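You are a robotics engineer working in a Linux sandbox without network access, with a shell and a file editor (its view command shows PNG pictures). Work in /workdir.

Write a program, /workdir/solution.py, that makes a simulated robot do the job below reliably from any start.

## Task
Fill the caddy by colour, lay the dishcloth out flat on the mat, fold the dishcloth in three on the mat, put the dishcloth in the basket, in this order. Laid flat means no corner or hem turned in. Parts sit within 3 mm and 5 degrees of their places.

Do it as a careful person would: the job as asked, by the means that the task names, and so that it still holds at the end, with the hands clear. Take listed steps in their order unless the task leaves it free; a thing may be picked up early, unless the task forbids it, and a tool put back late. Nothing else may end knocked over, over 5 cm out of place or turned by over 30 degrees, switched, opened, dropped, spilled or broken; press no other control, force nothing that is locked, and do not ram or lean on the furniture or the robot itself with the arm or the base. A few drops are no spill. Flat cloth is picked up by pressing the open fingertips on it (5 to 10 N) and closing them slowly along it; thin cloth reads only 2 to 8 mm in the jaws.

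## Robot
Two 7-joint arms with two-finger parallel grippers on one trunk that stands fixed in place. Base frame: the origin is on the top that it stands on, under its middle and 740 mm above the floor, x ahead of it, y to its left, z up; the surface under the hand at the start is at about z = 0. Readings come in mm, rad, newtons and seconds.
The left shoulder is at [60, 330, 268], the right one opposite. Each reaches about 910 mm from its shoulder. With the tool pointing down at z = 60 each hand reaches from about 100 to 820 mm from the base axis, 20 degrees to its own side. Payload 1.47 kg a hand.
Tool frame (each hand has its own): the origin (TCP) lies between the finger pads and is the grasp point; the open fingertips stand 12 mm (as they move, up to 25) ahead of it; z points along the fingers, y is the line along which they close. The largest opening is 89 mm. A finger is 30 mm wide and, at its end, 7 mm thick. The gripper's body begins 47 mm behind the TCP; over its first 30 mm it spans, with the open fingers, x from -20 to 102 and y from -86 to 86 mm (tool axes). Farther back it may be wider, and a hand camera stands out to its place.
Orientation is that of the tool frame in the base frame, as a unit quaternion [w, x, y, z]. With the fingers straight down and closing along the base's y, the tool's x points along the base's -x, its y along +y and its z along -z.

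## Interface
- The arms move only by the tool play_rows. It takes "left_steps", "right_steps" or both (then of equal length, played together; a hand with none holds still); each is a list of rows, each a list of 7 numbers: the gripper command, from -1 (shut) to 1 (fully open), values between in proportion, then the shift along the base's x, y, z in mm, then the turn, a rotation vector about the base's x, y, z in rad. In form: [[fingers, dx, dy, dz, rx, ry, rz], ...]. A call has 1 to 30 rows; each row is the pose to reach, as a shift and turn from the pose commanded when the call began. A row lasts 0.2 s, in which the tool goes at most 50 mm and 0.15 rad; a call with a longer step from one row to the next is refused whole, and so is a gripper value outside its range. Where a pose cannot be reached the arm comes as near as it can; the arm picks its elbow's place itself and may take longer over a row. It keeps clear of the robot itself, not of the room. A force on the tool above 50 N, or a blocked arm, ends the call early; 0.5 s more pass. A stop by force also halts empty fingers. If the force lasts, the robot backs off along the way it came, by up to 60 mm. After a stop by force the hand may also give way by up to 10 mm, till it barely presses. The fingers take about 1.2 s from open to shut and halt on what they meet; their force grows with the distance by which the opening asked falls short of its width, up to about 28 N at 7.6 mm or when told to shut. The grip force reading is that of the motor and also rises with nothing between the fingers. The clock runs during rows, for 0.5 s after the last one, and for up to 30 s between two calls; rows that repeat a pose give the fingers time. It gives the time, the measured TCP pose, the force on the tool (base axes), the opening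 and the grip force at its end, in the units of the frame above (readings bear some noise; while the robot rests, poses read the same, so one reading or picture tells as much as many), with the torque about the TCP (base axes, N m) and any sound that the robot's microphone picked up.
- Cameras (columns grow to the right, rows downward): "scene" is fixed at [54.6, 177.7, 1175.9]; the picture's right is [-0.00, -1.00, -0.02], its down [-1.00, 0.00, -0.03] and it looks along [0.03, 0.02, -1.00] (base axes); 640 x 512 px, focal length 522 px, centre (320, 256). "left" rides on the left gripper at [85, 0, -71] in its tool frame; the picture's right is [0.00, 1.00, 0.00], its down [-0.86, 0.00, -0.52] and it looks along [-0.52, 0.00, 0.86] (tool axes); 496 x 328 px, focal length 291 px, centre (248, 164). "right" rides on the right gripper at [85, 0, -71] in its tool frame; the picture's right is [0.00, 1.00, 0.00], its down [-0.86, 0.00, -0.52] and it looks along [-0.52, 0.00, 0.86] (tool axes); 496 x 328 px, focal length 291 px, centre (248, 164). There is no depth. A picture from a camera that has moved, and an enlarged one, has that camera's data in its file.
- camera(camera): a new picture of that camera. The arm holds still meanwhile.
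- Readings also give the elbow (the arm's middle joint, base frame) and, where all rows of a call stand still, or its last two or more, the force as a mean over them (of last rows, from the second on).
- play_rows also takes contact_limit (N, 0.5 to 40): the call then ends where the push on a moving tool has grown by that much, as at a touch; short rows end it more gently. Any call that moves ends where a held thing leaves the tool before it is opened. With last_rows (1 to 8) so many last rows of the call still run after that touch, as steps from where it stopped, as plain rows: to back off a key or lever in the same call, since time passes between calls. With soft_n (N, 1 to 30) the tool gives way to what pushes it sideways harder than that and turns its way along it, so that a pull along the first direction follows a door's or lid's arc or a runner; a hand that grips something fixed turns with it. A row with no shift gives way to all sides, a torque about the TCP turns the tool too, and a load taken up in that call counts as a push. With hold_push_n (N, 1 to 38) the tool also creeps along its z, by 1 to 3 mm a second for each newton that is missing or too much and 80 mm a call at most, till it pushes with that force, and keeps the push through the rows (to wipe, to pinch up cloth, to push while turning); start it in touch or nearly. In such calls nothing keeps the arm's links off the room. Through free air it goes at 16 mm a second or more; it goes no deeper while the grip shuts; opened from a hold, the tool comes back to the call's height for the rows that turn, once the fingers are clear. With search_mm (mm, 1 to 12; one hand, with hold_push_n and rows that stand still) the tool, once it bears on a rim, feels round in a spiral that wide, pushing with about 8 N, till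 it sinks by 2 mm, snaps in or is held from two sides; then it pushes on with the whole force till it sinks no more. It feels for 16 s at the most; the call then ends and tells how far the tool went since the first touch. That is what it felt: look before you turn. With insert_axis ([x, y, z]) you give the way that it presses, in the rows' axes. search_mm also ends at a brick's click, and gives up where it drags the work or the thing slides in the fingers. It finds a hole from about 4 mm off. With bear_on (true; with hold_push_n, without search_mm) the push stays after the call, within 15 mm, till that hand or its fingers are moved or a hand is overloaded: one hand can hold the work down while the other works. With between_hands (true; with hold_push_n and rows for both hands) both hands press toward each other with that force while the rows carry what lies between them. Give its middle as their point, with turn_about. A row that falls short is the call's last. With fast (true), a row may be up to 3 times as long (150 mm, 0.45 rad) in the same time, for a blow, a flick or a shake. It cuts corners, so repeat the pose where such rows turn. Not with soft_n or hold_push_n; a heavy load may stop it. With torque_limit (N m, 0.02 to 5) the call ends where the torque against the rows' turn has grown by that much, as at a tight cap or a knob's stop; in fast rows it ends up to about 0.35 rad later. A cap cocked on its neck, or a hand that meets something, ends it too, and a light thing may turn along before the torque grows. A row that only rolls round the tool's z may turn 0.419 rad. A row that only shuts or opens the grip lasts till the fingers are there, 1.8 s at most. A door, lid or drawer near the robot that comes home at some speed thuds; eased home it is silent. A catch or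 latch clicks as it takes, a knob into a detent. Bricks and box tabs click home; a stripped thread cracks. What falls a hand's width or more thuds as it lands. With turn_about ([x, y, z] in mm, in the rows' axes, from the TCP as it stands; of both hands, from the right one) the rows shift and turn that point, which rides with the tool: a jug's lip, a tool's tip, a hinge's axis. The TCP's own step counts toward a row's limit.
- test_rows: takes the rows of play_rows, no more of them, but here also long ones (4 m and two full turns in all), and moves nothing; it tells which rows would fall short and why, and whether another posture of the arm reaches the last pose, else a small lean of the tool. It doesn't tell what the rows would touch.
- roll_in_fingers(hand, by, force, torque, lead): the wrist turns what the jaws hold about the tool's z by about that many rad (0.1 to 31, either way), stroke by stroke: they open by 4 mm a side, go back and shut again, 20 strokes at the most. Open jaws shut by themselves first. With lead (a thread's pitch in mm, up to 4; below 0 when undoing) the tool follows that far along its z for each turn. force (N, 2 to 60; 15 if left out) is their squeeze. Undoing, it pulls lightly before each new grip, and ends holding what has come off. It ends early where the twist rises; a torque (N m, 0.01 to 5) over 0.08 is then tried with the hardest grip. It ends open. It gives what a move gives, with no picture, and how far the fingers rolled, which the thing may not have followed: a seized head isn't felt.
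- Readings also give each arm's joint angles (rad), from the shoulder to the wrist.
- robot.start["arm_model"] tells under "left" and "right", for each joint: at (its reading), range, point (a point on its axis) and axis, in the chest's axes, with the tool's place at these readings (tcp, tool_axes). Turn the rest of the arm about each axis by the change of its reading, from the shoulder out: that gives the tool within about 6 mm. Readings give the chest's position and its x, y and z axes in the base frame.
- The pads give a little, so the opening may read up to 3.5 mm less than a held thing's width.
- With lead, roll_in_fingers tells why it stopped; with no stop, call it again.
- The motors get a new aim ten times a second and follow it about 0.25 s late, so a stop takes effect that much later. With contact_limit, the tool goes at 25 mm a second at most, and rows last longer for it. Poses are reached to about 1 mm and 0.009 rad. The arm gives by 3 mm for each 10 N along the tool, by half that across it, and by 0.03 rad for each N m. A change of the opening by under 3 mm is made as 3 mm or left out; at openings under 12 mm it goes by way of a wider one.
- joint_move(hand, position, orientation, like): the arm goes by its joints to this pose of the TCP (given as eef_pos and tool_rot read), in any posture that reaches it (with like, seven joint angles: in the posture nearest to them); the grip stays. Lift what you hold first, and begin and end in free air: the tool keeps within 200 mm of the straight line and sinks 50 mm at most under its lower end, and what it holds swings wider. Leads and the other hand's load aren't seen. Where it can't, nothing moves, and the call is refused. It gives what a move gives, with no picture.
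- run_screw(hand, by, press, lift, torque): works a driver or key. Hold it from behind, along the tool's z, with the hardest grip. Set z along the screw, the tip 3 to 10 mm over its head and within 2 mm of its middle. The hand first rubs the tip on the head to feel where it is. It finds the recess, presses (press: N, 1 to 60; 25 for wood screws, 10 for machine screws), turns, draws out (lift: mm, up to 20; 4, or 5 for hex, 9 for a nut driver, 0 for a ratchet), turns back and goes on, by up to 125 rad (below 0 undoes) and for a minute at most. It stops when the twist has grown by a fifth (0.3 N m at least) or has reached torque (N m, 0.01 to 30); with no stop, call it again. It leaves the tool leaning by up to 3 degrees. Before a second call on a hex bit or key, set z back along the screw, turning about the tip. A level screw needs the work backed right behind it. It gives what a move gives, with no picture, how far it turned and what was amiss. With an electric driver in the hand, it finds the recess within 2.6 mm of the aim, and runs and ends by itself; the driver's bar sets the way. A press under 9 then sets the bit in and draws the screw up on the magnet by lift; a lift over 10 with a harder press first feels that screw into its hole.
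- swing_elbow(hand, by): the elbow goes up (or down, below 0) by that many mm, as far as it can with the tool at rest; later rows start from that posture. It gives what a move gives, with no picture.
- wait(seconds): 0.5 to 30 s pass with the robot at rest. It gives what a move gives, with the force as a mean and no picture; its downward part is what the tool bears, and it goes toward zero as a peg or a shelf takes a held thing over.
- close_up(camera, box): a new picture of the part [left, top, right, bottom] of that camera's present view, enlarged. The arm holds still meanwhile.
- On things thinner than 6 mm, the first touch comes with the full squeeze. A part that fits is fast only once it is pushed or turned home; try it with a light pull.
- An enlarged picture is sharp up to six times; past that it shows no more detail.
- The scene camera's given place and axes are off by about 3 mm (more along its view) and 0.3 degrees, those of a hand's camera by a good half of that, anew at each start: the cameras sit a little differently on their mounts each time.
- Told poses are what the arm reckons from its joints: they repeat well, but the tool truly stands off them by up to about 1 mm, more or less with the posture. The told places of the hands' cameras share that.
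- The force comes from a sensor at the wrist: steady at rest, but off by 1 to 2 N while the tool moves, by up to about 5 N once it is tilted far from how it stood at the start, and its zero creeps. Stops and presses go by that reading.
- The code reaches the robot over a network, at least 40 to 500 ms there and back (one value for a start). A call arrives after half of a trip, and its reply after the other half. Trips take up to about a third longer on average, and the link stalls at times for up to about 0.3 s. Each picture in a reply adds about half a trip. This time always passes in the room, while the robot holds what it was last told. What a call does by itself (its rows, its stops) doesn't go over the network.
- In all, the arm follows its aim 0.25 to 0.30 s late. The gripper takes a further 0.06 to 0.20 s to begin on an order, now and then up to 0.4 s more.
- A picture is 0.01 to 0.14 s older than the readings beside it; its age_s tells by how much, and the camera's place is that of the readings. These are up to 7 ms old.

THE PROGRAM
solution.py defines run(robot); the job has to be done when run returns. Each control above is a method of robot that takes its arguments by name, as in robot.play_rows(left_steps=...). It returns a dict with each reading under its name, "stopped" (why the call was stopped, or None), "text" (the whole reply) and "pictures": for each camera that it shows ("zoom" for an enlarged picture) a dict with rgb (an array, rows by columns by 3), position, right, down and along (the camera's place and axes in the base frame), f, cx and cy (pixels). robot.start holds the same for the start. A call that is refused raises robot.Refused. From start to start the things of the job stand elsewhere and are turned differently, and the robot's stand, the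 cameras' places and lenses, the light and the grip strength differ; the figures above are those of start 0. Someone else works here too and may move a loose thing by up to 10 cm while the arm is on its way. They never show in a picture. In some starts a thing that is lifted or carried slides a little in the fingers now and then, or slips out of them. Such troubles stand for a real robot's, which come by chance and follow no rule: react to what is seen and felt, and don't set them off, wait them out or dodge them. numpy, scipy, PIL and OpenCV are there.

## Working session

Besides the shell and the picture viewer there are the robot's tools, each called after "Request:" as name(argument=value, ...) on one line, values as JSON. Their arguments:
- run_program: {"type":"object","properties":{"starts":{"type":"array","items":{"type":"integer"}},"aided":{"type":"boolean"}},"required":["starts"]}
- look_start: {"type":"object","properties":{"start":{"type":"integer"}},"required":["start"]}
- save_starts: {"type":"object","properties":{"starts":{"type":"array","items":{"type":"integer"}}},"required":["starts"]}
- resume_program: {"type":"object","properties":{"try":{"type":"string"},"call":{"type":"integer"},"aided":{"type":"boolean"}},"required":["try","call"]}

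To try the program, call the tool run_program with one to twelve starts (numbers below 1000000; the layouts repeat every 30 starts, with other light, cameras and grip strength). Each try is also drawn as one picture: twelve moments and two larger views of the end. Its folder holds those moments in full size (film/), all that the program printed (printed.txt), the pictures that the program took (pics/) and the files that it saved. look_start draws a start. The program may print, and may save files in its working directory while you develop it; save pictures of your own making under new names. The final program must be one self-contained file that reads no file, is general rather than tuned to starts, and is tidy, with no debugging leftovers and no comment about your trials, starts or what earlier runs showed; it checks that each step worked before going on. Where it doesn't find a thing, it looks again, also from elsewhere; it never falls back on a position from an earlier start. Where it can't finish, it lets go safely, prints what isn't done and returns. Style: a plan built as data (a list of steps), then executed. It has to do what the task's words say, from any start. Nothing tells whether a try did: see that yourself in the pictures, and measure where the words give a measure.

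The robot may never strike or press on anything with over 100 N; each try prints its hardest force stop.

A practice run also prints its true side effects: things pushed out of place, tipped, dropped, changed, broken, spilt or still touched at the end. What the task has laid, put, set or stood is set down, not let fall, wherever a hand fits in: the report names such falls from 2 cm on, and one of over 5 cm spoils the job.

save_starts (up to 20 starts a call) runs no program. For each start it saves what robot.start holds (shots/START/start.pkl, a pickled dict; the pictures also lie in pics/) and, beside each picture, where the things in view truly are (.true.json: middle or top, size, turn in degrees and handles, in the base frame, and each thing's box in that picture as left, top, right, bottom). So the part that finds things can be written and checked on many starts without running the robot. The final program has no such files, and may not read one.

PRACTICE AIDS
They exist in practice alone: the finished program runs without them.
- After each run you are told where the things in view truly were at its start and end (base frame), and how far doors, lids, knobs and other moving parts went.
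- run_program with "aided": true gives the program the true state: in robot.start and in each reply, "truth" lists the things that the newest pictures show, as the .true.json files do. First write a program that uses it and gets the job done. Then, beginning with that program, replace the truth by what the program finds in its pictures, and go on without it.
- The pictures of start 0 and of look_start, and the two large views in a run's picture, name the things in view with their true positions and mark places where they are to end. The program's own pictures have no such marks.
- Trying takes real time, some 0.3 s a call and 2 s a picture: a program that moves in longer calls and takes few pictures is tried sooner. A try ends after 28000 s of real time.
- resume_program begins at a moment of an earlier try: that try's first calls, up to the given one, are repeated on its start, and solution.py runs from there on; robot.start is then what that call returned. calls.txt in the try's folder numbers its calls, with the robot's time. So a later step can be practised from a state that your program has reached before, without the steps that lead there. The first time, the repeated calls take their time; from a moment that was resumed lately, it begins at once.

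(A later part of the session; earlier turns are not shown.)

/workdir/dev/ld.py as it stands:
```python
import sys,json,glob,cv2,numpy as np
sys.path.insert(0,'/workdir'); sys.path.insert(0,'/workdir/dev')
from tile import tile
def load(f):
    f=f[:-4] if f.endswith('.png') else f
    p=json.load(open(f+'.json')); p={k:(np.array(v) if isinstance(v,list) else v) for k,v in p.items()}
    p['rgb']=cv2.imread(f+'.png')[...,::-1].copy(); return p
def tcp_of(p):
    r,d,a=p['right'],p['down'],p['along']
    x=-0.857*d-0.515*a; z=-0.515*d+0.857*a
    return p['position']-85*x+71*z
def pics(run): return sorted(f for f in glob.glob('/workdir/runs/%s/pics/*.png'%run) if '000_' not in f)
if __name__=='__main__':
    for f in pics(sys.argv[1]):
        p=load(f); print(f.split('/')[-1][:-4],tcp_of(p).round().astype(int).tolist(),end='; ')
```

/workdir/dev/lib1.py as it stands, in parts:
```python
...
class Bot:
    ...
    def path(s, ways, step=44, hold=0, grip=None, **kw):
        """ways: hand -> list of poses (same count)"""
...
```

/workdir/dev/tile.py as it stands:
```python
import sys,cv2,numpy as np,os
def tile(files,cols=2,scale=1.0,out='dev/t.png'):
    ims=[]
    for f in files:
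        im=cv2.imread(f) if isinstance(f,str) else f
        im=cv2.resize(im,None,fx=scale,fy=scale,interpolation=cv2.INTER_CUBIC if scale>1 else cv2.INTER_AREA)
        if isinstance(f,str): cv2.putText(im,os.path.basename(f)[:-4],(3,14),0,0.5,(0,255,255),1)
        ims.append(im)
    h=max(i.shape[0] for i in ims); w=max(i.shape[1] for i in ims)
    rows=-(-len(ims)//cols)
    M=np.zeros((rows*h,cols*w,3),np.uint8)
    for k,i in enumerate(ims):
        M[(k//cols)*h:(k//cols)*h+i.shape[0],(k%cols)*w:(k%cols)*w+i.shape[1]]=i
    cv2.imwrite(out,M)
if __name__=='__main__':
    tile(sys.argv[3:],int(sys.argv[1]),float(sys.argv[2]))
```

View /workdir/dev/v0.png

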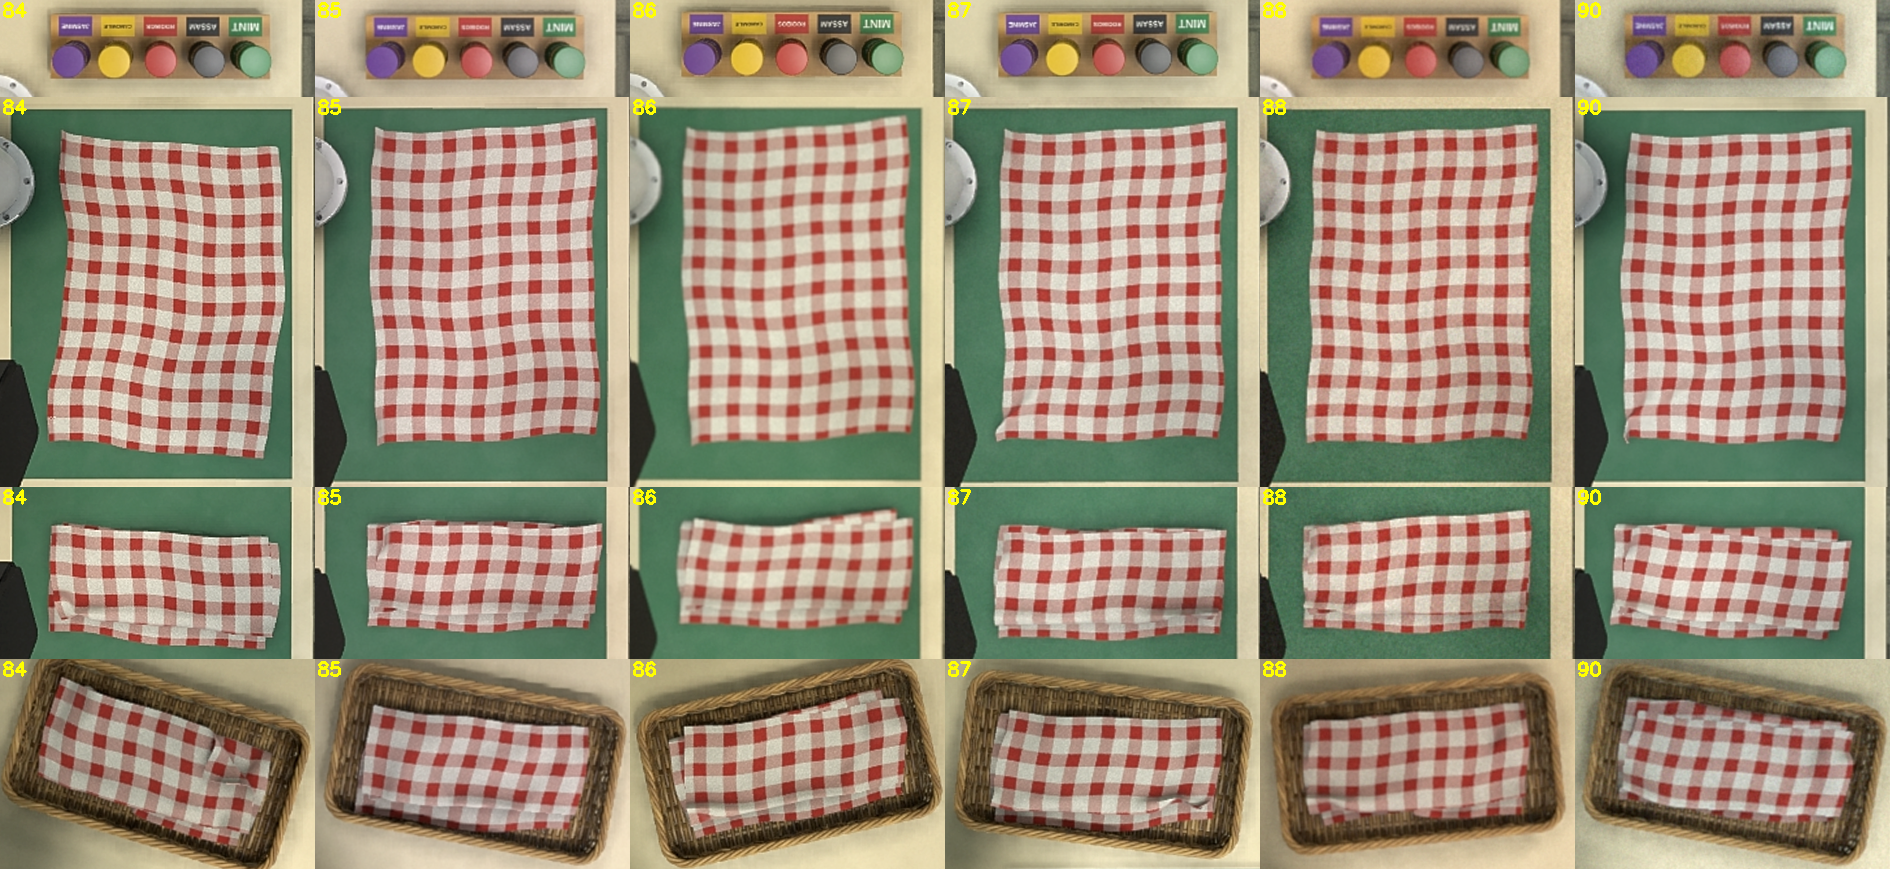

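View /workdir/dev/v1.png

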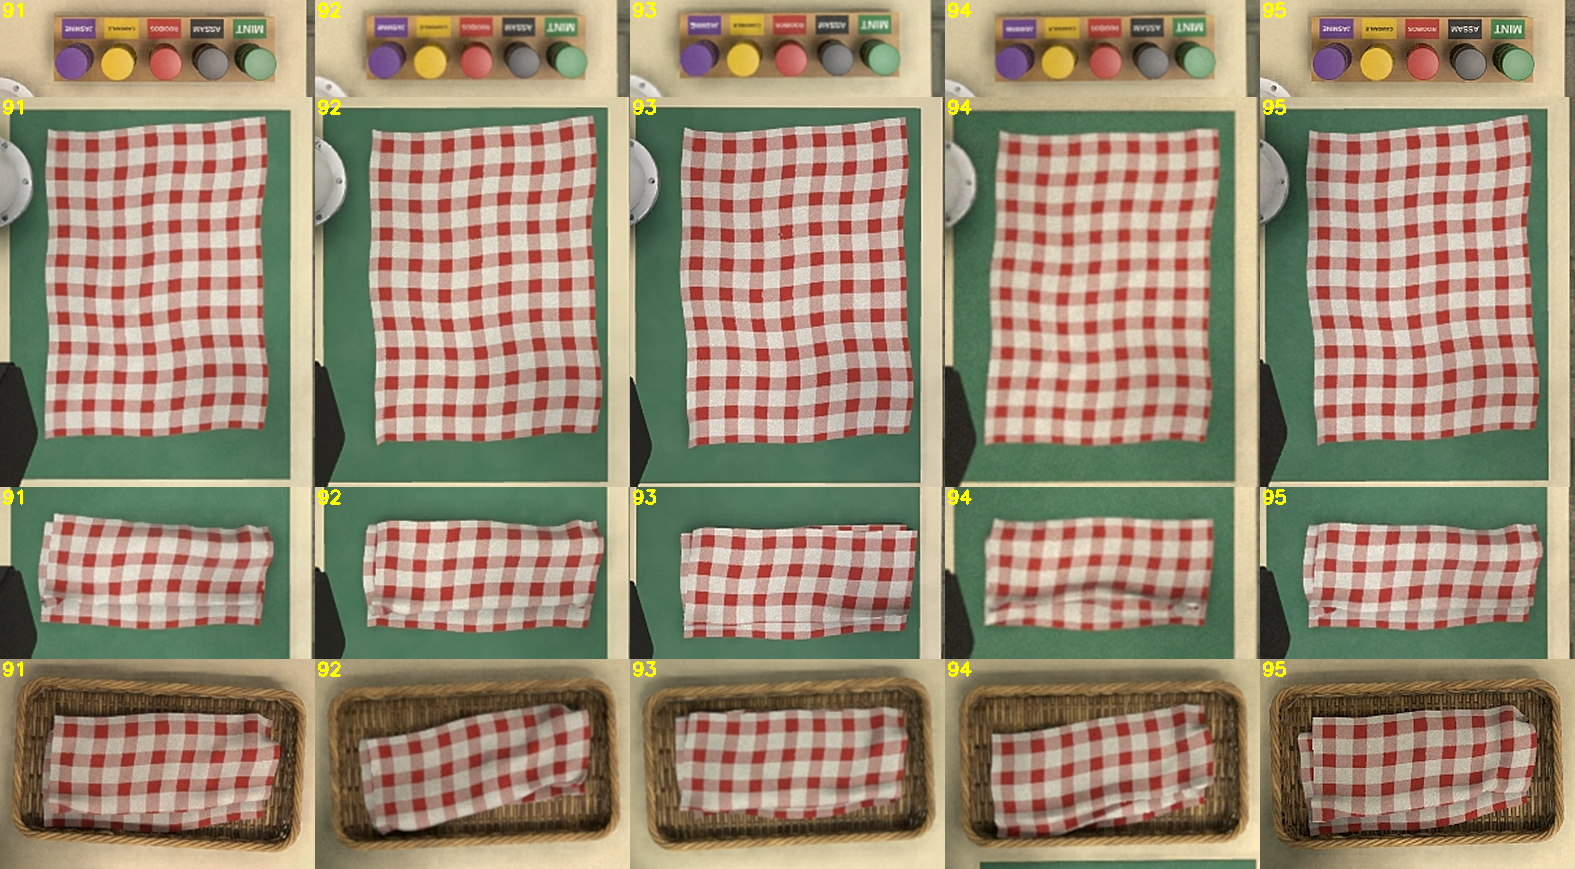

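```bash
cd /workdir && cat src/d_cloth.py; python3 dev/ld.py 061_start91
```

```text
# ---------------------------------------------------------------- the dishcloth

MAT_VIEWS = [((320, 180), -90), ((340, 140), -110), ((300, 220), -75)]
BASKET_VIEWS = [(230, 590), (300, 540), (200, 650)]
LEFT_ASIDE = pose((380, 560), 220, -140)
EDGE_VIEW = pose((520, -110), 260, -270, (0, 10))
SPREAD_YAW = {'left': -270, 'right': -90}
PINCH_FORCE = 7
RIDGE_OPENING = 54
RIDGE_FLOP = 16               # how far a ridge that is let go falls over
BARE_HEM = 18                 # of the lowest layer, left uncovered by the fold
OVERHANG = 28                 # of the folded cloth beyond the table's edge
GRIP_ASIDE = 13               # from the folded cloth's middle toward its loose lowest corner
AHEAD = np.array([1.0, 0])


def survey_mat(job):
    """The cloth as it lies on the mat; the mat's own place is noted on the way."""
    job.arms.go('left', LEFT_ASIDE)
    job.arms.centre_elbow('left')
    for xy, yaw in MAT_VIEWS:
        picture = job.survey('right', xy, yaw)
        plan = Plan(picture, job.cast['right'], (300, 180), (280, 380), MAT_TOP + 2)
        if job.mat is None:
            job.mat = find_mat(plan)
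        if job.mat is not None:
            job.sheet = Sheet(plan)
            return job.sheet
    raise Setback('the mat is not in sight')


def survey_basket(job):
    """The basket's middle and long axis, and the cloth in or beside it."""
    for xy in BASKET_VIEWS:
        picture = job.survey('left', xy, 0, 520)
        job.arms.centre_elbow('left')
        found = find_basket(Plan(picture, job.cast['left'], (230, 590), (330, 260), BASKET_RIM))
        if found:
            return *found, Sheet(Plan(picture, job.cast['left'], found[0] - [0, 100], (260, 300), BASKET_FLOOR + 5))
    raise Setback('the basket is not in sight')


def check_unmoved(job, sheet, plan):
    """Calls for a new survey if a close look belies the last one, unless that one was called for in this way."""
    job.doubted = not job.doubted and not sheet.matches(plan)
    if job.doubted:
        raise Setback('the cloth is no longer where it was')


def holds_cloth(arms, hand):
    return arms.opening[hand] == 0 and 0.7 < arms.gap(hand) < 14


def carry(arms, ways, step=30):
    if arms.move(ways, step=step) or not all(holds_cloth(arms, hand) for hand in ways):
        raise Setback('the cloth slipped out of the fingers or the way was blocked')


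def let_go(arms, hands, opening=30):
    arms.jaws(hands, [opening / 2, opening])
    arms.move({hand: [arms.raised(hand, 80)] for hand in hands})


def pinch(arms, poses, opening):
    """Presses the open fingertips on the cloth at these poses, closes them along it and lifts it a little."""
    hands = list(poses)
    arms.move({hand: [p + [0, 0, 55, 0, 0, 0]] for hand, p in poses.items()}, opening=opening)
    arms.move({hand: [p + [0, 0, 8, 0, 0, 0]] for hand, p in poses.items()}, contact_limit=4)
    if all(arms.pose(hand)[2] < p[2] + 20 for hand, p in poses.items()):
        arms.jaws(hands, [opening] * 4, hold_push_n=PINCH_FORCE)
        arms.jaws(hands, np.linspace(opening, 0, 8)[1:], hold_push_n=PINCH_FORCE)
        arms.move({hand: [arms.raised(hand, 18)] for hand in hands}, rest=3)


def clear_of_mat_edge(job, middle, to_finger):
    """The middle of a pinch, drawn inward until the outer finger does not have to climb on to the mat."""
    on_mat = lambda point, margin: (abs(point - job.mat.mean(0)) < np.ptp(job.mat, axis=0) / 2 + margin).all()
    drawn = [middle - share * to_finger for share in np.linspace(0, 1.2, 13) if on_mat(middle, 8)]
    return next((point for point in drawn if on_mat(point + to_finger, 2)), middle)


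def pinch_corner(job, hand, corner, yaw, turn=0, floor=MAT_TOP, outside=8, by_weave=True):
    """Pinches a corner after a close look at it, at about this yaw.

    The jaws close along the corner's own direction, or across the hem that is turned from it by 45 degrees.
    """
    arms, (point, outward, _) = job.arms, corner
    depth = 46 - outside
    for _ in range(5):
        closing = unit(heading(outward) + turn)
        yaw = heading(closing) + 90 + best_yaw(hand, [(point, heading(closing) + 90)], yaw)
        arms.go(hand, pose(point - 25 * outward, 150, yaw), opening=depth + outside)
        sheet = Sheet(job.close_look(hand, point, 130, floor + 2))
        if not len(sheet.on_table):
            break
        expected, point = point, sheet.tip_near(point, outward)
        log('corner', expected, point) #DEV
        if not can_pinch(hand, point, 15):
            break
        if length(point - expected) > 50:
            continue
        edge = point
        if turn:
            offset = sheet.weave_offset(point, closing) if by_weave else 0
            closing, yaw = unit(heading(closing) + offset), yaw + offset
            edge = sheet.edge_point(point + 13 * np.sign(turn) * left_of(closing), -closing)
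        middle = clear_of_mat_edge(job, edge - (depth - outside) / 2 * closing, (depth + outside) / 2 * closing)
        pinch(arms, {hand: pose(middle, floor + 3, yaw)}, depth + outside)
        if holds_cloth(arms, hand):
            return
        say('missed', hand, arms.gap(hand), arms.pose(hand)) #DEV
        let_go(arms, [hand])
        depth, outside = depth + 9, outside - 6
    raise Setback('a corner of the cloth could not be pinched')


def take_out(job):
    """Draws the cloth out of the basket by a corner and along the mat."""
    arms = job.arms
    middle, axis, sheet = survey_basket(job)
    if sheet.area < 0.05:
        raise Setback('the cloth is not in sight')
    if sheet.share_within(middle, axis, BASKET_SIZE) > 0.97:
        outward = unit(heading(axis) - 45)
        corner = Corner(sheet.points[np.argmax(sheet.points @ outward)], outward, 90)
        pinch_corner(job, 'left', corner, heading(axis), -45, BASKET_FLOOR, 4, by_weave=False)
    else:
        corner = min(free_corners(sheet, 'left'), key=lambda corner: corner.point[1] + corner.angle)
        pinch_corner(job, 'left', corner, -40)
    start, goal = arms.pose('left'), job.mat[0] + [97, 6]
    way = unit(heading(goal - start[:2]))
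    carry(arms, {'left': [pose(start[:2], 115, start[3]), pose(0.58 * start[:2] + 0.42 * goal, 100, start[3] / 2 - 40),
                          pose(goal - 60 * way, 45, -80), pose(goal, 8, -80)]}, 35)
    let_go(arms, ['left'])


def free_corners(sheet, hand):
    corners = [tip for tip in sheet.tips() if can_pinch(hand, tip.point)]
    if not corners:
        raise Setback('no corner of the cloth is within reach')
    return corners


def trail(job, hand):
    """Lifts the cloth by the point that a hand holds and lays it out along the mat."""
    arms, ((_, right), (far, left)) = job.arms, job.mat
    if hand == 'left':
        first, last = pose((far - 70, left + 50), 480, -180), pose((far - 130, right + 10), 15, -180)
    else:
        arms.go('left', LEFT_ASIDE)
        first, last = pose((far - 70, right + 40), 420, -135), pose((far - 120, left - 190), 15, -135)
    arms.go(hand, pose(arms.pose(hand)[:2], max(arms.pose(hand)[2], 200), arms.yaw[hand]), first,
            np.r_[0.8 * last[:2] + 0.2 * first[:2], 70, last[3:]], last, step=35)
    let_go(arms, [hand], 50)


def grip_corners(job, right, left):
    """Takes two corners; the right hand draws the cloth outward first where the left one lies too near its arm."""
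    arms = job.arms
    is_square = lambda corner: 80 < corner.angle < 130
    turned = heading(left.point - right.point) - 90
    pinch_corner(job, 'right', right, SPREAD_YAW['right'] + turned, 45 * is_square(right))
    if not can_pinch('left', left.point):
        goal, span = np.array([job.mat[1][0] + 80, job.mat[0][1]]), length(left.point - right.point)
        carry(arms, {'right': [arms.raised('right', 40), pose(goal, 60, heading(left.point - goal) - 180)]}, 25)
        way = heading(left.point - goal) - 8
        left = left._replace(point=goal + min(span + 50, 400) * unit(way), outward=unit(way - 45))
    pinch_corner(job, 'left', left, SPREAD_YAW['left'] + turned, -45 * is_square(left))


def smooth_corner(arms, hand):
    """Strokes the corner below a hand toward the robot, just above the mat; the pinch leaves it standing up."""
    here = arms.pose(hand)
    lean = within_reach(hand, pose(here[:2] - 50 * AHEAD, MAT_TOP, here[3]))[4:]
    at = lambda x, z: pose(here[:2] + x * AHEAD, z, here[3], lean)
    arms.go(hand, at(12, 25), opening=0, pause=3)
    arms.go(hand, at(12, 0), step=4, contact_limit=2)
    z = arms.pose(hand)[2] + 4.5
    arms.go(hand, at(12, z), at(-50, z), step=8)
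    arms.go(hand, at(-50, z + 20), at(0, 110))


def spread(job):
    """Hangs the cloth between both hands beyond the table's edge and draws it back on to the mat."""
    arms = job.arms
    edge, middle = job.mat[1][0], job.mat[:, 1].mean() + 10

    def through(span, *stations):
        carry(arms, {hand: [pose((edge + x, middle + side * span / 2), z, SPREAD_YAW[hand]) for x, z in stations]
                     for hand, side in (('left', 1), ('right', -1))})

    span = length(arms.pose('left')[:2] - arms.pose('right')[:2]) - 10
    carry(arms, {hand: [arms.raised(hand, 60)] for hand in HANDS})
    through(span, (-20, 330))
    arms.go('right', arms.pose('right') - [0, 520 - span, 0, 0, 0, 0], step=5, contact_limit=2)
    span = arms.pose('left')[1] - arms.pose('right')[1] - 8
    log('span', span) #DEV
    through(span, (70, 320), (70, 150), (0, 60), (-140, 45), (-273, 24))
    let_go(arms, HANDS, 60)
    if abs(span + 35 - CLOTH_LENGTH) < 25:
        for hand in HANDS:
            smooth_corner(arms, hand)


def lay_flat(job):
    """One move toward a flat cloth, chosen by how it lies."""
    sheet, job.sheet = job.sheet or survey_mat(job), None
    if sheet.area < 0.08 or sheet.points[:, 1].max() > job.mat[1][1] + 45:
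        job.arms.go('right', RIGHT_ASIDE)
        return take_out(job)
    pair = sheet.spreading_corners(job.spans_tried[-5:])
    log('pairs', sheet.costs[:3]) #DEV
    if pair:
        job.spans_tried.append((pair[0].point + pair[1].point) / 2)
        grip_corners(job, *pair)
        return spread(job)
    middle = sheet.points.mean(0)
    job.arms.go('right', RIGHT_ASIDE)
    pinch_corner(job, 'left', max(free_corners(sheet, 'left'), key=lambda c: length(c.point - middle) - c.angle), -180)
    trail(job, 'left')


def lies_on_mat(job, sheet):
    return sheet.share_within(job.mat.mean(0), AHEAD, job.mat[1] - job.mat[0] + 10) > 0.98


def cloth_is_flat(job):
    sheet = job.sheet or survey_mat(job)
    if sheet.area < 0.94:
        return False
    widths, lengths = sheet.extents()
    return (widths.min() > 0.93 * CLOTH_WIDTH and lengths.min() > 0.94 * CLOTH_LENGTH and sheet.bluntness() < 780
            and lies_on_mat(job, sheet))


def fold(job):
    """Pinches a ridge two thirds along the cloth and lays it on the right end; the last third trails on top."""
    arms, sheet, job.sheet = job.arms, job.sheet, None
    job.overhang = OVERHANG
    near_right, far_right, far_left, near_left = sheet.corners()
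    along = unit(heading(near_left + far_left - near_right - far_right))
    out, yaw = -left_of(along), heading(along) - 270
    hems, grips = {}, {}
    for hand, right, left, inward, inside in (('left', far_right, far_left, -out, 22), ('right', near_right, near_left, out, 36)):
        hems[hand] = sheet.edge_point(right + inside * inward, along)
        ridge = (hems[hand] + 2 * sheet.edge_point(left + inside * inward, -along) + BARE_HEM * along) / 3 + 3 * along
        grips[hand] = sheet.edge_point(ridge - inside * inward, inward) + inside * inward
    arms.go('right', pose(grips['right'] - 120 * along, 200, yaw), opening=RIDGE_OPENING)
    arms.move({hand: [pose(grip, 150, yaw)] for hand, grip in grips.items()}, opening=RIDGE_OPENING)
    check_unmoved(job, sheet, job.close_look('left', grips['left'], 200, MAT_TOP + 2))
    for wider in (0, 6, 12):
        empty = {hand: pose(grip, MAT_TOP + 3, yaw) for hand, grip in grips.items() if not holds_cloth(arms, hand)}
        if empty:
            pinch(arms, empty, RIDGE_OPENING + wider)
            if wider: say('ridge', wider, arms.gap('left'), arms.gap('right')) #DEV
    if all(holds_cloth(arms, hand) for hand in HANDS):
        line_up = lambda hand, by: grips[hand] + ((hems[hand] - grips[hand]) @ along + by) * along
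        arms.move({hand: [pose(grips[hand] - 60 * along, 60, yaw), pose(line_up(hand, 118), 60, yaw)] for hand in HANDS}, step=15)
        for hand in HANDS:
            sheet = Sheet(job.close_look(hand, hems[hand], 90, MAT_TOP + 1))
            log('hem', hand, (sheet.edge_point(line_up(hand, 19), along) - hems[hand]) @ along) #DEV
            hems[hand] = sheet.edge_point(line_up(hand, 19), along)
        arms.move({hand: [pose(line_up(hand, BARE_HEM + RIDGE_FLOP), 14, yaw)] for hand in HANDS}, step=15)
    let_go(arms, HANDS)
    arms.go('right', pose(grips['right'] - 400 * along + 100 * out, 250, -150))


def is_third(sheet, tolerance):
    """Whether the cloth lies as an oblong of its whole width and a third of its length; one end may overhang."""
    if not 0.26 < sheet.area < 0.41:
        return False
    widths, thirds = sheet.extents()
    unseen = 2 * OVERHANG if sheet.points[:, 0].max() > TABLE_EDGE - 8 else 0
    errors = abs(3 * thirds / CLOTH_LENGTH - 1.03)
    return (-unseen - 24 < np.median(widths) - CLOTH_WIDTH < 24
            and np.median(errors) < tolerance and errors.max() < tolerance + 0.07)


def cloth_is_folded(job):
    return is_third(job.sheet or survey_mat(job), 0.13)


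def far_end(sheet):
    """The middle of the folded cloth's far end, reckoned from the near one, and the way that it faces."""
    out = unit(sheet.direction())
    return sheet.edge_point(sheet.points.mean(0) - CLOTH_WIDTH / 2 * out, out) + (CLOTH_WIDTH + 5) * out, out


def slide(job, by):
    """Presses on the lowest layer's bare hem and draws the folded cloth toward the table's edge."""
    arms, sheet, job.sheet = job.arms, job.sheet, None
    out, stroke, corner = unit(sheet.direction()), min(by + 14, 90), sheet.corners()[1]
    yaw, left = heading(out) - 180, left_of(out)
    hem = sheet.edge_point(corner - max(40, corner[0] + stroke - job.mat[1][0] - 5) * out, left)
    arms.go('right', pose(hem, 150, yaw), opening=50)
    plan = job.close_look('right', hem, 150, MAT_TOP + 1)
    check_unmoved(job, sheet, plan)
    hem = Sheet(plan).edge_point(hem, left)
    arms.go('right', pose(hem - 6 * left, 50, yaw, -3 * left), opening=0, rest=3)
    arms.go('right', pose(hem - 6 * left, MAT_TOP + 7, yaw, -3 * left), pose(hem + 8 * left, MAT_TOP + 5, yaw, -3 * left),
            contact_limit=4)
    arms.jaws(['right'], [0] * 4, hold_push_n=PINCH_FORCE)
    arms.go('right', arms.pose('right') + [stroke, -0.45 * stroke, 0, 0, 0, 0], step=6, pause=6, hold_push_n=PINCH_FORCE)
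    arms.picture('right') #DEV
    arms.go('right', arms.raised('right', 80))


def slide_to_edge(job):
    for enough in (8, 11, 14, 17, 20):
        missing = TABLE_EDGE + job.overhang - far_end(job.sheet)[0][0]
        log('missing', missing) #DEV
        if missing < enough:
            return
        slide(job, missing)
        if not cloth_is_folded(job):
            raise Setback('the fold came apart')
    raise Setback('the folded cloth does not come to the edge of the table')


def scoop(job):
    """Takes the overhanging end by its faces: one finger goes under it and lifts it, the other closes on it."""
    arms, sheet, job.sheet = job.arms, job.sheet, None
    end, out = far_end(sheet)
    end, yaw = end - GRIP_ASIDE * left_of(out), heading(out) - 90
    arms.go('left', pose((450, 350), 250, -90), pose(end - 30 * out, 150, yaw), opening=OPEN)
    plan = job.close_look('left', end, 150, 0)
    check_unmoved(job, sheet, plan)
    edge = end + (find_table_edge(plan) - end[0] + 15 * abs(out[1])) / out[0] * out
    log('edge', edge, end, heading(out)) #DEV

    def lower_finger_at(beyond, z, opening=OPEN, lean=42):
        inward, up = opening / 2 * unit(lean) + OPEN_SHORTER * (opening / OPEN) ** 2 * unit(lean - 90)
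        return pose(edge + (beyond - inward) * out, z + up, yaw, -lean * out)

    arms.go('left', lower_finger_at(30, 60), lower_finger_at(30, 20))
    under = ((28, -30), (18, -45), (4, -45), (4, 8), (-3, 11))
    if not arms.go('left', *(lower_finger_at(*at) for at in under), contact_limit=5):
        arms.go('left', lower_finger_at(-6, 11, 0, 38), step=4, shutting=True, rest=4)
    arms.picture('left'); say('scooped', arms.gap('left'), end, round(heading(out))) #DEV
    if holds_cloth(arms, 'left'):
        carry(arms, {'left': [lower_finger_at(-15, 45, 0, 25), lower_finger_at(-85, 90, 0, 0)]}, 15)
        left_behind = Sheet(Plan(arms.picture('right'), job.cast['right'], edge - [10, 0], (22, 110), 0))
        show('lifted', log) #DEV
        if not left_behind.area:
            return carry(arms, {'left': [lower_finger_at(-170, 350, 0, 0)]}, 25)
        arms.go('left', lower_finger_at(-15, 45, 0, 25), lower_finger_at(-6, 11, 0, 38), step=15)
    arms.jaws(['left'], [20])
    arms.go('left', lower_finger_at(30, 15, 20, 30), lower_finger_at(40, 100, 20, 20), step=15)
    job.overhang += 8
    raise Setback('the end of the folded cloth was not caught whole')


def put_in_basket(job):
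    """Lifts the folded cloth by one end and lays it down along the basket's floor."""
    arms = job.arms
    slide_to_edge(job)
    arms.go('right', EDGE_VIEW)
    middle, axis, _ = survey_basket(job)
    scoop(job)

    def along_basket(*stations, aside=5):
        return [pose(middle + x * axis - aside * left_of(axis), z, heading(axis) - 90, -lean * axis) for x, z, lean in stations]

    carry(arms, {'left': [pose(ARM_BASE['left'] + 330 * AHEAD, 350, arms.yaw['left'])]})
    if arms.swing('left', *along_basket((-150, 350, 0))):
        raise Setback('the way to the basket was blocked')
    log('swung', arms.readings['left_joint angles']) #DEV
    arms.picture('left'); show('over %s'%arms.pose('left')[:2],log) #DEV
    carry(arms, {'left': along_basket((-168, 310, 0), (-165, 265, 0), aside=0) + along_basket((40, 120, 0))
                         + along_basket((104, 50, 0), (106, 30, 0), aside=24)}, 15)
    arms.picture('left'); show('taut',log) #DEV
    arms.go('left', *along_basket((108, 22, 32)), step=6, contact_limit=6)
    arms.picture('left'); show('laid',log) #DEV
    arms.jaws(['left'], [20, 20])
    arms.go('left', *along_basket((135, 45, 32), (160, 90, 25), (160, 200, 0)), step=20)


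def cloth_is_in_basket(job):
    middle, axis, sheet = survey_basket(job)
    return is_third(sheet, 0.17) and sheet.share_within(middle, axis, np.subtract(BASKET_SIZE, 10)) > 0.99
004_right [320, 144, 436]; 008_left [280, -126, 435]; 010_left [184, -242, 163]; 013_left [294, -118, 186]; 015_left [294, -115, 117]; 019_left [294, -114, 52]; 021_left [294, -115, 88]; 023_left [293, -131, 87]; 026_left [280, -168, 88]; 028_left [276, -185, 88]; 030_left [229, -211, 87]; 038_left [241, -242, 163]; 040_left [358, -131, 187]; 042_left [360, -128, 117]; 046_left [360, -127, 51]; 048_left [360, -127, 87]; 051_left [316, -168, 86]; 053_left [279, -203, 87]; 062_left [282, -125, 436]; 065_left [241, -242, 163]; 067_left [358, -130, 187]; 069_left [359, -127, 118]; 073_left [358, -127, 52]; 075_left [358, -126, 88]; 078_left [315, -168, 89]; 087_left [281, -125, 436]; 089_left [240, -241, 162]; 092_left [359, -131, 187]; 094_left [360, -127, 117]; 098_left [359, -127, 52]; 100_left [360, -127, 88]; 102_left [316, -168, 87]; 105_left [278, -203, 88]; 112_left [298, -241, 163]; 114_left [131, -126, 187]; 116_left [95, -123, 117]; 123_left [132, -123, 187]; 127_left [281, -125, 436]; 129_left [299, -241, 163]; 131_left [131, -194, 186]; 133_left [90, -190, 117]; 140_left [131, -191, 187]; 142_left [89, -190, 116]; 149_left [130, -191, 187]; 151_left [89, -190, 117]; 158_left [130, -191, 187]; 160_left [90, -191, 118]; 166_left [130, -191, 187]; 169_left [90, -190, 117]; 177_left [281, -125, 436]; 179_left [299, -241, 162]; 181_left [130, -193, 186]; 183_left [90, -190, 117]; 190_left [130, -191, 188]; 192_left [89, -190, 117]; 196_left [89, -190, 52]; 198_left [90, -190, 87]; 200_left [136, -142, 88]; 202_left [183, -93, 88]; 205_left [230, -74, 88]; 207_left [276, -93, 88]; 215_left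 [281, -126, 435]; 217_left [299, -241, 163]; 219_left [130, -193, 186]; 221_left [91, -191, 117]; 224_left [91, -190, 52]; 227_left [91, -190, 88]; 229_left [136, -141, 88]; 231_left [183, -93, 88]; 233_left [230, -74, 88]; 235_left [275, -92, 88]; 238_left [295, -140, 88]; 240_left [297, -168, 88]; 246_left [357, -241, 163]; 248_left [437, -129, 187]; 250_left [438, -124, 117]; 254_left [438, -125, 52]; 256_left [437, -125, 87]; 258_left [406, -169, 89]; 260_left [383, -204, 88]; 267_left [414, -241, 164]; 269_left [229, -140, 187]; 271_left [230, -136, 117]; 274_left [230, -136, 53]; 276_left [231, -136, 91]; 284_left [281, -124, 436]; 286_left [414, -240, 163]; 288_left [229, -139, 188]; 290_left [229, -135, 116]; 293_left [229, -135, 52]; 296_left [229, -135, 88]; 303_left [280, -125, 436]; 305_left [416, -239, 162]; 307_left [228, -141, 188]; 309_left [228, -137, 117]; 313_left [228, -138, 52]; 315_left [228, -138, 87]; 322_left [281, -125, 435]; 324_left [415, -240, 163]; 327_left [228, -141, 187]; 329_left [227, -138, 117]; 332_left [228, -137, 52]; 334_left [228, -137, 88]; 336_left [277, -154, 88]; 338_left [325, -170, 89]; 340_left [365, -182, 88]; 342_left [405, -197, 89]; 350_left [281, -125, 436]; 354_left [267, 590, 416]; 358_left [376, 540, 175]; 370_right [321, 144, 435]; 372_right [364, 46, 175]; 381_left [368, 274, 175]; 405_right [321, 144, 436]; 408_left [405, 288, 176]; 415_left [404, 119, 85]; 416_right [178, 110, 85]; 424_right [320, 145, 436]; 426_right [379, 17, 174]; 435_right [320, 145, 435]; 438_right [439, -21, 174]; 446_right [320, 145, 435]; 449_left [267, 589, 416]; 451_left [497, 32, 175]; 457_right [520, -114, 285]; 468_left [267, 589, 416]; 
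```

```bash
cd /workdir && sed -n '112,145p;186,212p;274,300p' runs/061_start91/calls.txt | cut -c1-220; python3 - <<'E'
import sys; sys.path.insert(0,'dev')
from ld import *
ns=['046','048','051','053','073','075','078','116','133','196','205','207','274','276','293','296']
tile(['runs/061_start91/pics/%s_left.png'%n for n in ns],4,0.9)
E
```

```text
112 162.5 s play_rows
113 164.3 s play_rows
114 166.2 s play_rows
115 167.0 s play_rows
116 168.0 s play_rows
117 168.1 s camera
118 169.3 s play_rows
119 169.4 s camera
120 170.3 s play_rows
121 172.0 s play_rows
122 173.8 s play_rows
123 174.7 s play_rows
124 175.7 s play_rows
125 175.8 s camera
126 177.0 s play_rows
127 177.1 s camera
128 178.1 s play_rows
129 179.7 s play_rows
130 181.6 s play_rows
131 182.4 s play_rows
132 183.4 s play_rows
133 183.5 s camera
134 184.7 s play_rows
135 184.8 s camera
136 185.8 s play_rows
137 187.4 s play_rows
138 189.2 s play_rows
139 190.1 s play_rows
140 191.1 s play_rows
141 191.2 s camera
142 192.5 s play_rows
143 192.6 s camera
144 193.6 s play_rows
145 195.5 s play_rows
186 258.5 s camera
187 260.2 s play_rows
188 260.4 s camera
189 261.7 s play_rows
190 261.8 s camera
191 265.2 s play_rows
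192 266.6 s play_rows
193 266.8 s camera
194 268.9 s play_rows
195 269.0 s camera
196 272.4 s play_rows
197 272.5 s camera
198 275.9 s play_rows
199 276.0 s camera
200 278.7 s play_rows
201 278.8 s camera
202 281.4 s play_rows
203 281.6 s camera
204 284.3 s play_rows
205 284.4 s camera
206 286.3 s play_rows
207 286.4 s camera
208 289.9 s play_rows
209 292.1 s play_rows
210 293.7 s play_rows
211 294.8 s play_rows
212 295.8 s play_rows
274 379.9 s play_rows
275 380.0 s camera
276 382.1 s play_rows
277 382.2 s camera
278 383.1 s play_rows
279 385.3 s play_rows
280 386.5 s play_rows
281 387.5 s play_rows
282 388.4 s play_rows
283 391.8 s play_rows
284 391.9 s camera
285 396.8 s play_rows
286 396.9 s camera
287 398.6 s play_rows
288 398.7 s camera
289 399.9 s play_rows
290 400.0 s camera
291 403.4 s play_rows
292 404.8 s play_rows
293 404.9 s camera
294 407.0 s play_rows
295 407.1 s camera
296 409.9 s play_rows
297 410.1 s camera
298 412.8 s play_rows
299 412.9 s camera
300 415.3 s play_rows
```

View /workdir/dev/t.png

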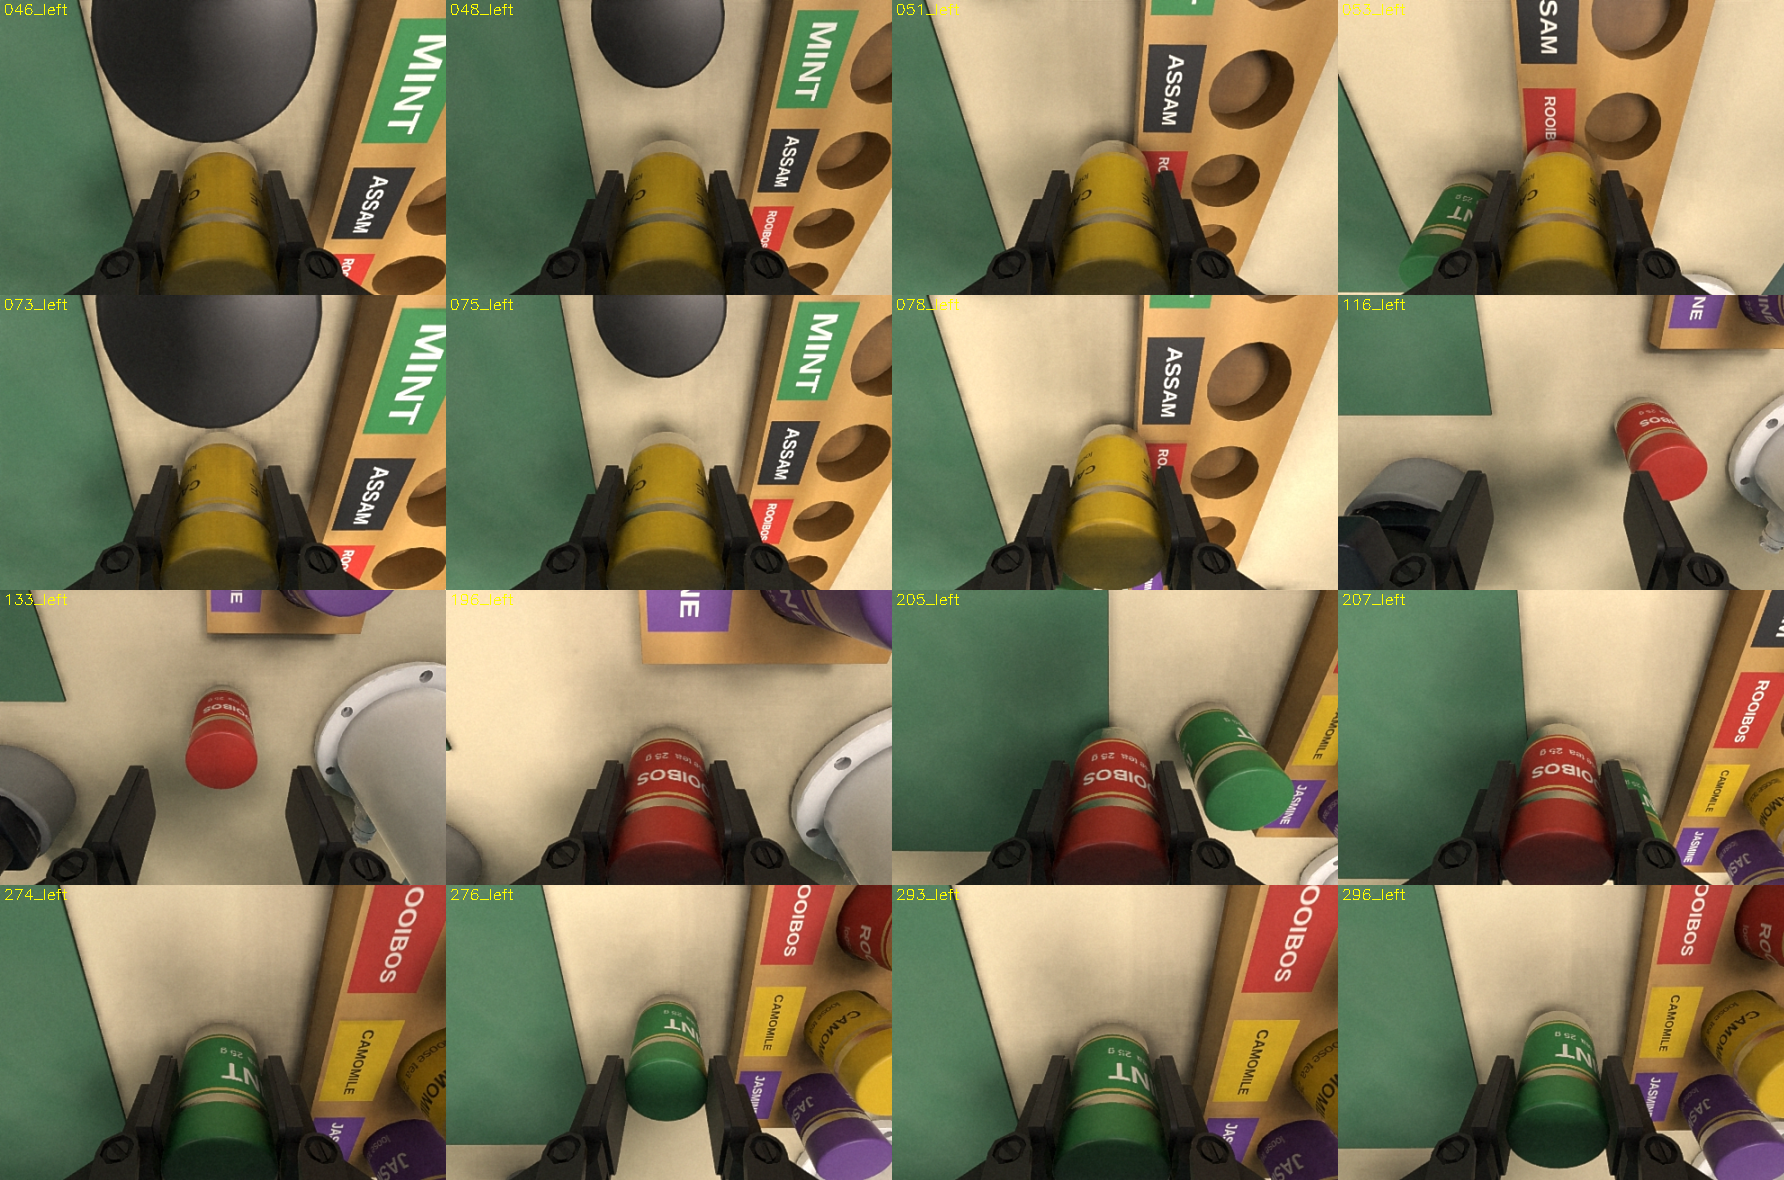

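```bash
cd /workdir && cat dev/dbg.py; cat dev/x9b.py; python3 dev/ld.py 061_start84 | tr ';' '\n' | tail -14 | tr '\n' ';'; ls runs/061_start84/film; tail -45 runs/061_start84/calls.txt | tr '\n' ';'
```

```text
# ======== development hooks
import pickle, time, random
np.set_printoptions(precision=1, suppress=True, linewidth=200)
STARTS={521.9: 0, 514.4: 1, 703.4: 2, 442.9: 3, 481.8: 4, 502.4: 5, 405.6: 6, 466.8: 7, 487.8: 8, 507.9: 9, 397.3: 10, 434.5: 11, 453.2: 12, 489.1: 13, 402.0: 14, 451.6: 15, 538.0: 16, 505.7: 17, 413.3: 18, 617.0: 19, 479.9: 20, 555.4: 21, 445.4: 22, 615.6: 23, 480.9: 24, 600.9: 25, 407.9: 26, 439.7: 27, 487.6: 28, 412.1: 29}
def which(robot): return 'scene' in robot.start['pictures'] and STARTS.get(round(robot.start['pictures']['scene']['f'],1))

MODEL={'left': {'at': [-1.0184, -0.4859, 0.53041, 2.16543, 0.2419, 1.40866, 2.56127], 'range': [[-3.05433, 3.05433], [-2.02458, 2.05949], [-3.05433, 3.05433], [-0.05236, 3.15905], [-3.05433, 3.05433], [-1.65806, 3.10669], [-3.05433, 3.05433]], 'point': [[60.0, 330.0, 0.0], [60.0, 330.0, 0.0], [-11.8, 213.5, 259.1], [31.8, 233.7, 280.3], [334.9, 410.0, 299.1], [334.9, 410.0, 299.1], [398.5, 451.6, 202.1]], 'axis': [[0.0, 0.0, -1.0], [-0.8513, 0.5247, 0.0], [0.245, 0.3975, -0.8843], [-0.4996, 0.8334, 0.2362], [-0.8255, -0.5407, 0.1617], [-0.5479, 0.8365, -0.0002], [0.0002, 0.0003, 1.0]], 'slides': [False, False, False, False, False, False, False], 'tcp': [398.5, 451.6, 52.3], 'tool_axes': [[-1.0, 0.0005, 0.0002], [0.0005, 1.0, -0.0003], [-0.0002, -0.0003, -1.0]]}, 'right': {'at': [0.33807, 0.13945, 0.59341, 1.54863, -0.07889, 1.4776, -2.20662], 'range': [[-3.05433, 3.05433], [-2.02458, 2.05949], [-3.05433, 3.05433], [-0.05236, 3.15905], [-3.05433, 3.05433], [-1.65806, 3.10669], [-3.05433, 3.05433]], 'point':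 [[60.0, -330.0, 0.0], [60.0, -330.0, 0.0], [98.4, -316.5, 290.2], [129.3, -274.5, 284.1], [341.1, 2.0, 329.1], [341.1, 2.0, 329.1], [386.4, 63.0, 232.1]], 'axis': [[0.0, 0.0, 1.0], [-0.3317, 0.9434, 0.0], [0.1311, 0.0461, 0.9903], [-0.7975, 0.5983, 0.0777], [0.5917, 0.8007, -0.0932], [-0.8043, 0.5943, -0.0007], [0.0005, -0.0006, -1.0]], 'slides': [False, False, False, False, False, False, False], 'tcp': [386.4, 62.9, 82.3], 'tool_axes': [[-1.0, 0.0005, -0.0005], [0.0005, 1.0, -0.0006], [0.0005, -0.0006, -1.0]]}}

def wall_gap(h,q):
    m=MODEL[h]; R=np.eye(3); t=np.zeros(3); pts=[]
    for i in range(4):
        p=np.array(m['point'][i]); a=np.array(m['axis'][i]); pts.append(R@p+t); ax=R@a
        Ri=Rotation.from_rotvec(a*(q[i]-m['at'][i])).as_matrix(); t=R@(p-Ri@p)+t; R=R@Ri
    ax=ax*(1 if h=='left' else -1); rr=48*math.sqrt(max(0,1-ax[0]**2))
    return min(pts[2][0]-34,pts[3][0]-rr,pts[3][0]+120*ax[0]-rr)+193
LOG=open('log.txt','w'); DBG={'k':0,'calls':0,'arms':None,'wall':{}}
def log(*a):
    A=DBG['arms']; print('%3d %5.1f'%(DBG['calls'],A.readings['time'] if A else 0),*a,file=LOG,flush=True)
def say(*a): log(*a); print('%d'%DBG['calls'],*a)
def truth(name):
    for t in (DBG['arms'].readings.get('truth') or []):
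        if isinstance(t,dict) and t['name']==name: return t
def show(tag,f=say):
    c=truth('dishcloth')
    if c:
        C=np.array(c['own_corners']); f(tag,C.astype(int).tolist(),np.linalg.norm(C-np.roll(C,-1,0),axis=1).round().astype(int),'open',c['lies_open'],'top',c['top_z'])
_init,_note,_move,_picture,_jaws=Arms.__init__,Arms.note,Arms.move,Arms.picture,Arms.jaws
def init(s,robot):
    _init(s,robot); DBG['arms']=s
    if s.readings['time']>1:
        for h in HANDS:
            q=s.readings[h+'_joint angles']; az=heading(np.array(s.readings[h+'_eef_pos'][:2])-ARM_BASE[h])
            s.yaw[h]=az-180; s.yaw[h]=s.pose(h)[3]; s.opening[h]=0 if s.gap(h)<11 else s.gap(h)
def note(s,r):
    _note(s,r); DBG['calls']+=1
    for h in HANDS:
        w=round(wall_gap(h,s.readings[h+'_joint angles']))
        if w<25 and DBG['wall'].get(h)!=w: say('WALL',h,w,s.pose(h))
        DBG['wall'][h]=w
    if r.get('stopped'): (log if 'as much as was asked' in r['stopped'] or 'left the tool' in r['stopped'] else say)('STOP',r['stopped'][:110])
    t=r.get('text','')
    for line in t.split('\n'):
        if 'sound' in line or 'heard' in line: log('SOUND',line[:150])
    return r
def move(s,ways,**k):
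    r=_move(s,ways,**k)
    for h in ways:
        log('move',h,s.pose(h),'F',s.force(h),'gap',s.gap(h),'q',' '.join('%.2f'%q for q in s.readings[h+'_joint angles']))
        if not r and length(s.pose(h)[:3]-ways[h][-1][:3])>8: say('SHORT',h,ways[h][-1],s.pose(h))
    return r
def jaws(s,hands,o,**k):
    r=_jaws(s,hands,o,**k)
    for h in hands: log('jaws',h,s.pose(h),'F',s.force(h),'gap',s.gap(h),k or '')
    return r
Arms.force=lambda s,h: np.array(s.readings[h+'_contact_force'],float)
def picture(s,hand):
    import sys
    p=_picture(s,hand); f=sys._getframe(1)
    while f.f_code.co_name in ('plan','shoot','close_look','survey'): f=f.f_back
    name='%03d_%s_%s'%(DBG['calls'],f.f_code.co_name,hand[0]); DBG['name']=name
    pickle.dump((p,s.readings.get('truth')),open(name+'.pkl','wb')); cv2.imwrite(name+'.png',p['rgb'][...,::-1]); show('pic '+name,log)
    return p
Arms.__init__,Arms.note,Arms.move,Arms.picture,Arms.jaws=init,note,move,picture,jaws
def guarded(f):
    def run(robot):
        try: f(robot)
        except Exception as e:
            import traceback; tb=traceback.extract_tb(e.__traceback__); log(traceback.format_exc()); print('EXC',repr(e)[:200],[(t.name,t.lineno) for t in tb[-3:]])
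    return run

def dims(S):
    if S.area<0.1: return S.area
    a,b=S.extents(); return [int(q) for q in (a.min(),np.median(a),a.max(),b.min(),np.median(b),b.max(),S.bluntness())],round(S.area,2)
def DEV(job,tag,hole): say(tag)
_sm,_sb=survey_mat,survey_basket
def survey_mat(job):
    S=_sm(job)
    if S.area>0.08: show(str(dims(S)))
    return S
def survey_basket(job):
    r=_sb(job)
    if DBG.get('laid') and r[2].area>0.05: show('B '+str(dims(r[2])))
    DBG['laid']=True
    return r
_Job=Job.__init__
def job_init(s,robot):
    _Job(s,robot); variants(s,which(robot))
Job.__init__=job_init
def variants(job,v): pass
SIDE=[False]
def side_view(arms, edge=None):
    if not SIDE[0]: return
    if edge is not None:
        arms.go('right', pose((540,-330),300,-200), pose((545,edge[1]-190),130,-270,(0,30)), pose((545,edge[1]-150),-25,-270,(0,52)) if False else pose((545,edge[1]-170),15,-270,(0,45)), opening=OPEN)
    arms.picture('right')
class Fake:
    def matches(s,p): return True
@guarded
def run(robot):
    global far_end
    job=Job(robot); job.mat=np.array([[93,-66],[466,426.]]); arms=job.arms
    t=T[min(T,key=lambda k:abs(k-robot.start['time']))]
    job.cast={'left':np.array(t['cl']),'right':np.array(t['cr'])}; job.sheet=Fake()
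    far_end=lambda s:(np.array(t['end']),np.array(t['out'])); middle,axis=np.array(t['m']),np.array(t['ax'])
    def rel(tag):
        arms.picture('left'); c=truth('dishcloth'); C=np.array(c['own_corners'])
        r=np.c_[(C[:,:2]-middle)@axis,(C[:,:2]-middle)@left_of(axis),C[:,2]].round().astype(int)
        say(tag,r.tolist(),c['lies_open'])
    def B(*stations, aside=5):
        return [pose(middle + x * axis - aside * left_of(axis), z, heading(axis) - 90, -lean * axis) for x, z, lean in stations]
    before(); scoop(job)
    carry(arms, {'left': [pose(ARM_BASE['left'] + 330 * AHEAD, 350, arms.yaw['left'])]})
    arms.swing('left', *B((-150, 350, 0))); rel('over')
    variant(arms,B,rel)
    arms.jaws(['left'], [20, 20])
    arms.go('left', *B((135, 45, 32), (160, 90, 25), (160, 200, 0)), step=20); rel('end')
def before(): pass
 220_right [415, 10, 175]; 228_left [432, 380, 175]; 252_right [320, 144, 436]; 255_left [432, 247, 175]; 263_left [425, 79, 86]; 264_right [200, 106, 85]; 272_right [320, 145, 435]; 274_right [382, -17, 174]; 284_right [320, 145, 435]; 287_left [264, 588, 415]; 289_left [487, 12, 175]; 295_right [520, -114, 285]; 306_left [265, 588, 416]; 00_0s.png
01_33s.png
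02_56s.png
03_86s.png
04_113s.png
05_144s.png
06_193s.png
07_246s.png
08_315s.png
09_394s.png
10_495s.png
11_595s.png
219 470.7 s play_rows;220 475.2 s play_rows;221 476.9 s play_rows;222 481.2 s play_rows;223 481.6 s camera;224 482.1 s camera;225 484.7 s play_rows;226 486.8 s play_rows;227 488.1 s play_rows;228 490.3 s play_rows;229 494.6 s play_rows;230 497.7 s play_rows;231 498.1 s camera;232 502.2 s play_rows;233 502.6 s camera;234 505.0 s play_rows;235 508.1 s play_rows;236 509.8 s play_rows;237 516.7 s play_rows;238 517.8 s play_rows;239 519.3 s play_rows;240 521.2 s play_rows;241 525.3 s play_rows;242 525.6 s camera;243 532.0 s play_rows;244 537.1 s play_rows;245 537.5 s camera;246 543.5 s play_rows;247 543.9 s camera;248 546.6 s play_rows;249 553.2 s play_rows;250 557.1 s play_rows;251 560.1 s play_rows;252 560.5 s camera;253 564.0 s play_rows;254 567.3 s play_rows;255 570.4 s joint_move;256 577.3 s play_rows;257 580.2 s play_rows;258 582.2 s play_rows;259 583.9 s play_rows;260 587.8 s play_rows;261 592.7 s play_rows;262 593.1 s camera;263 595.2 s joint_move;
```

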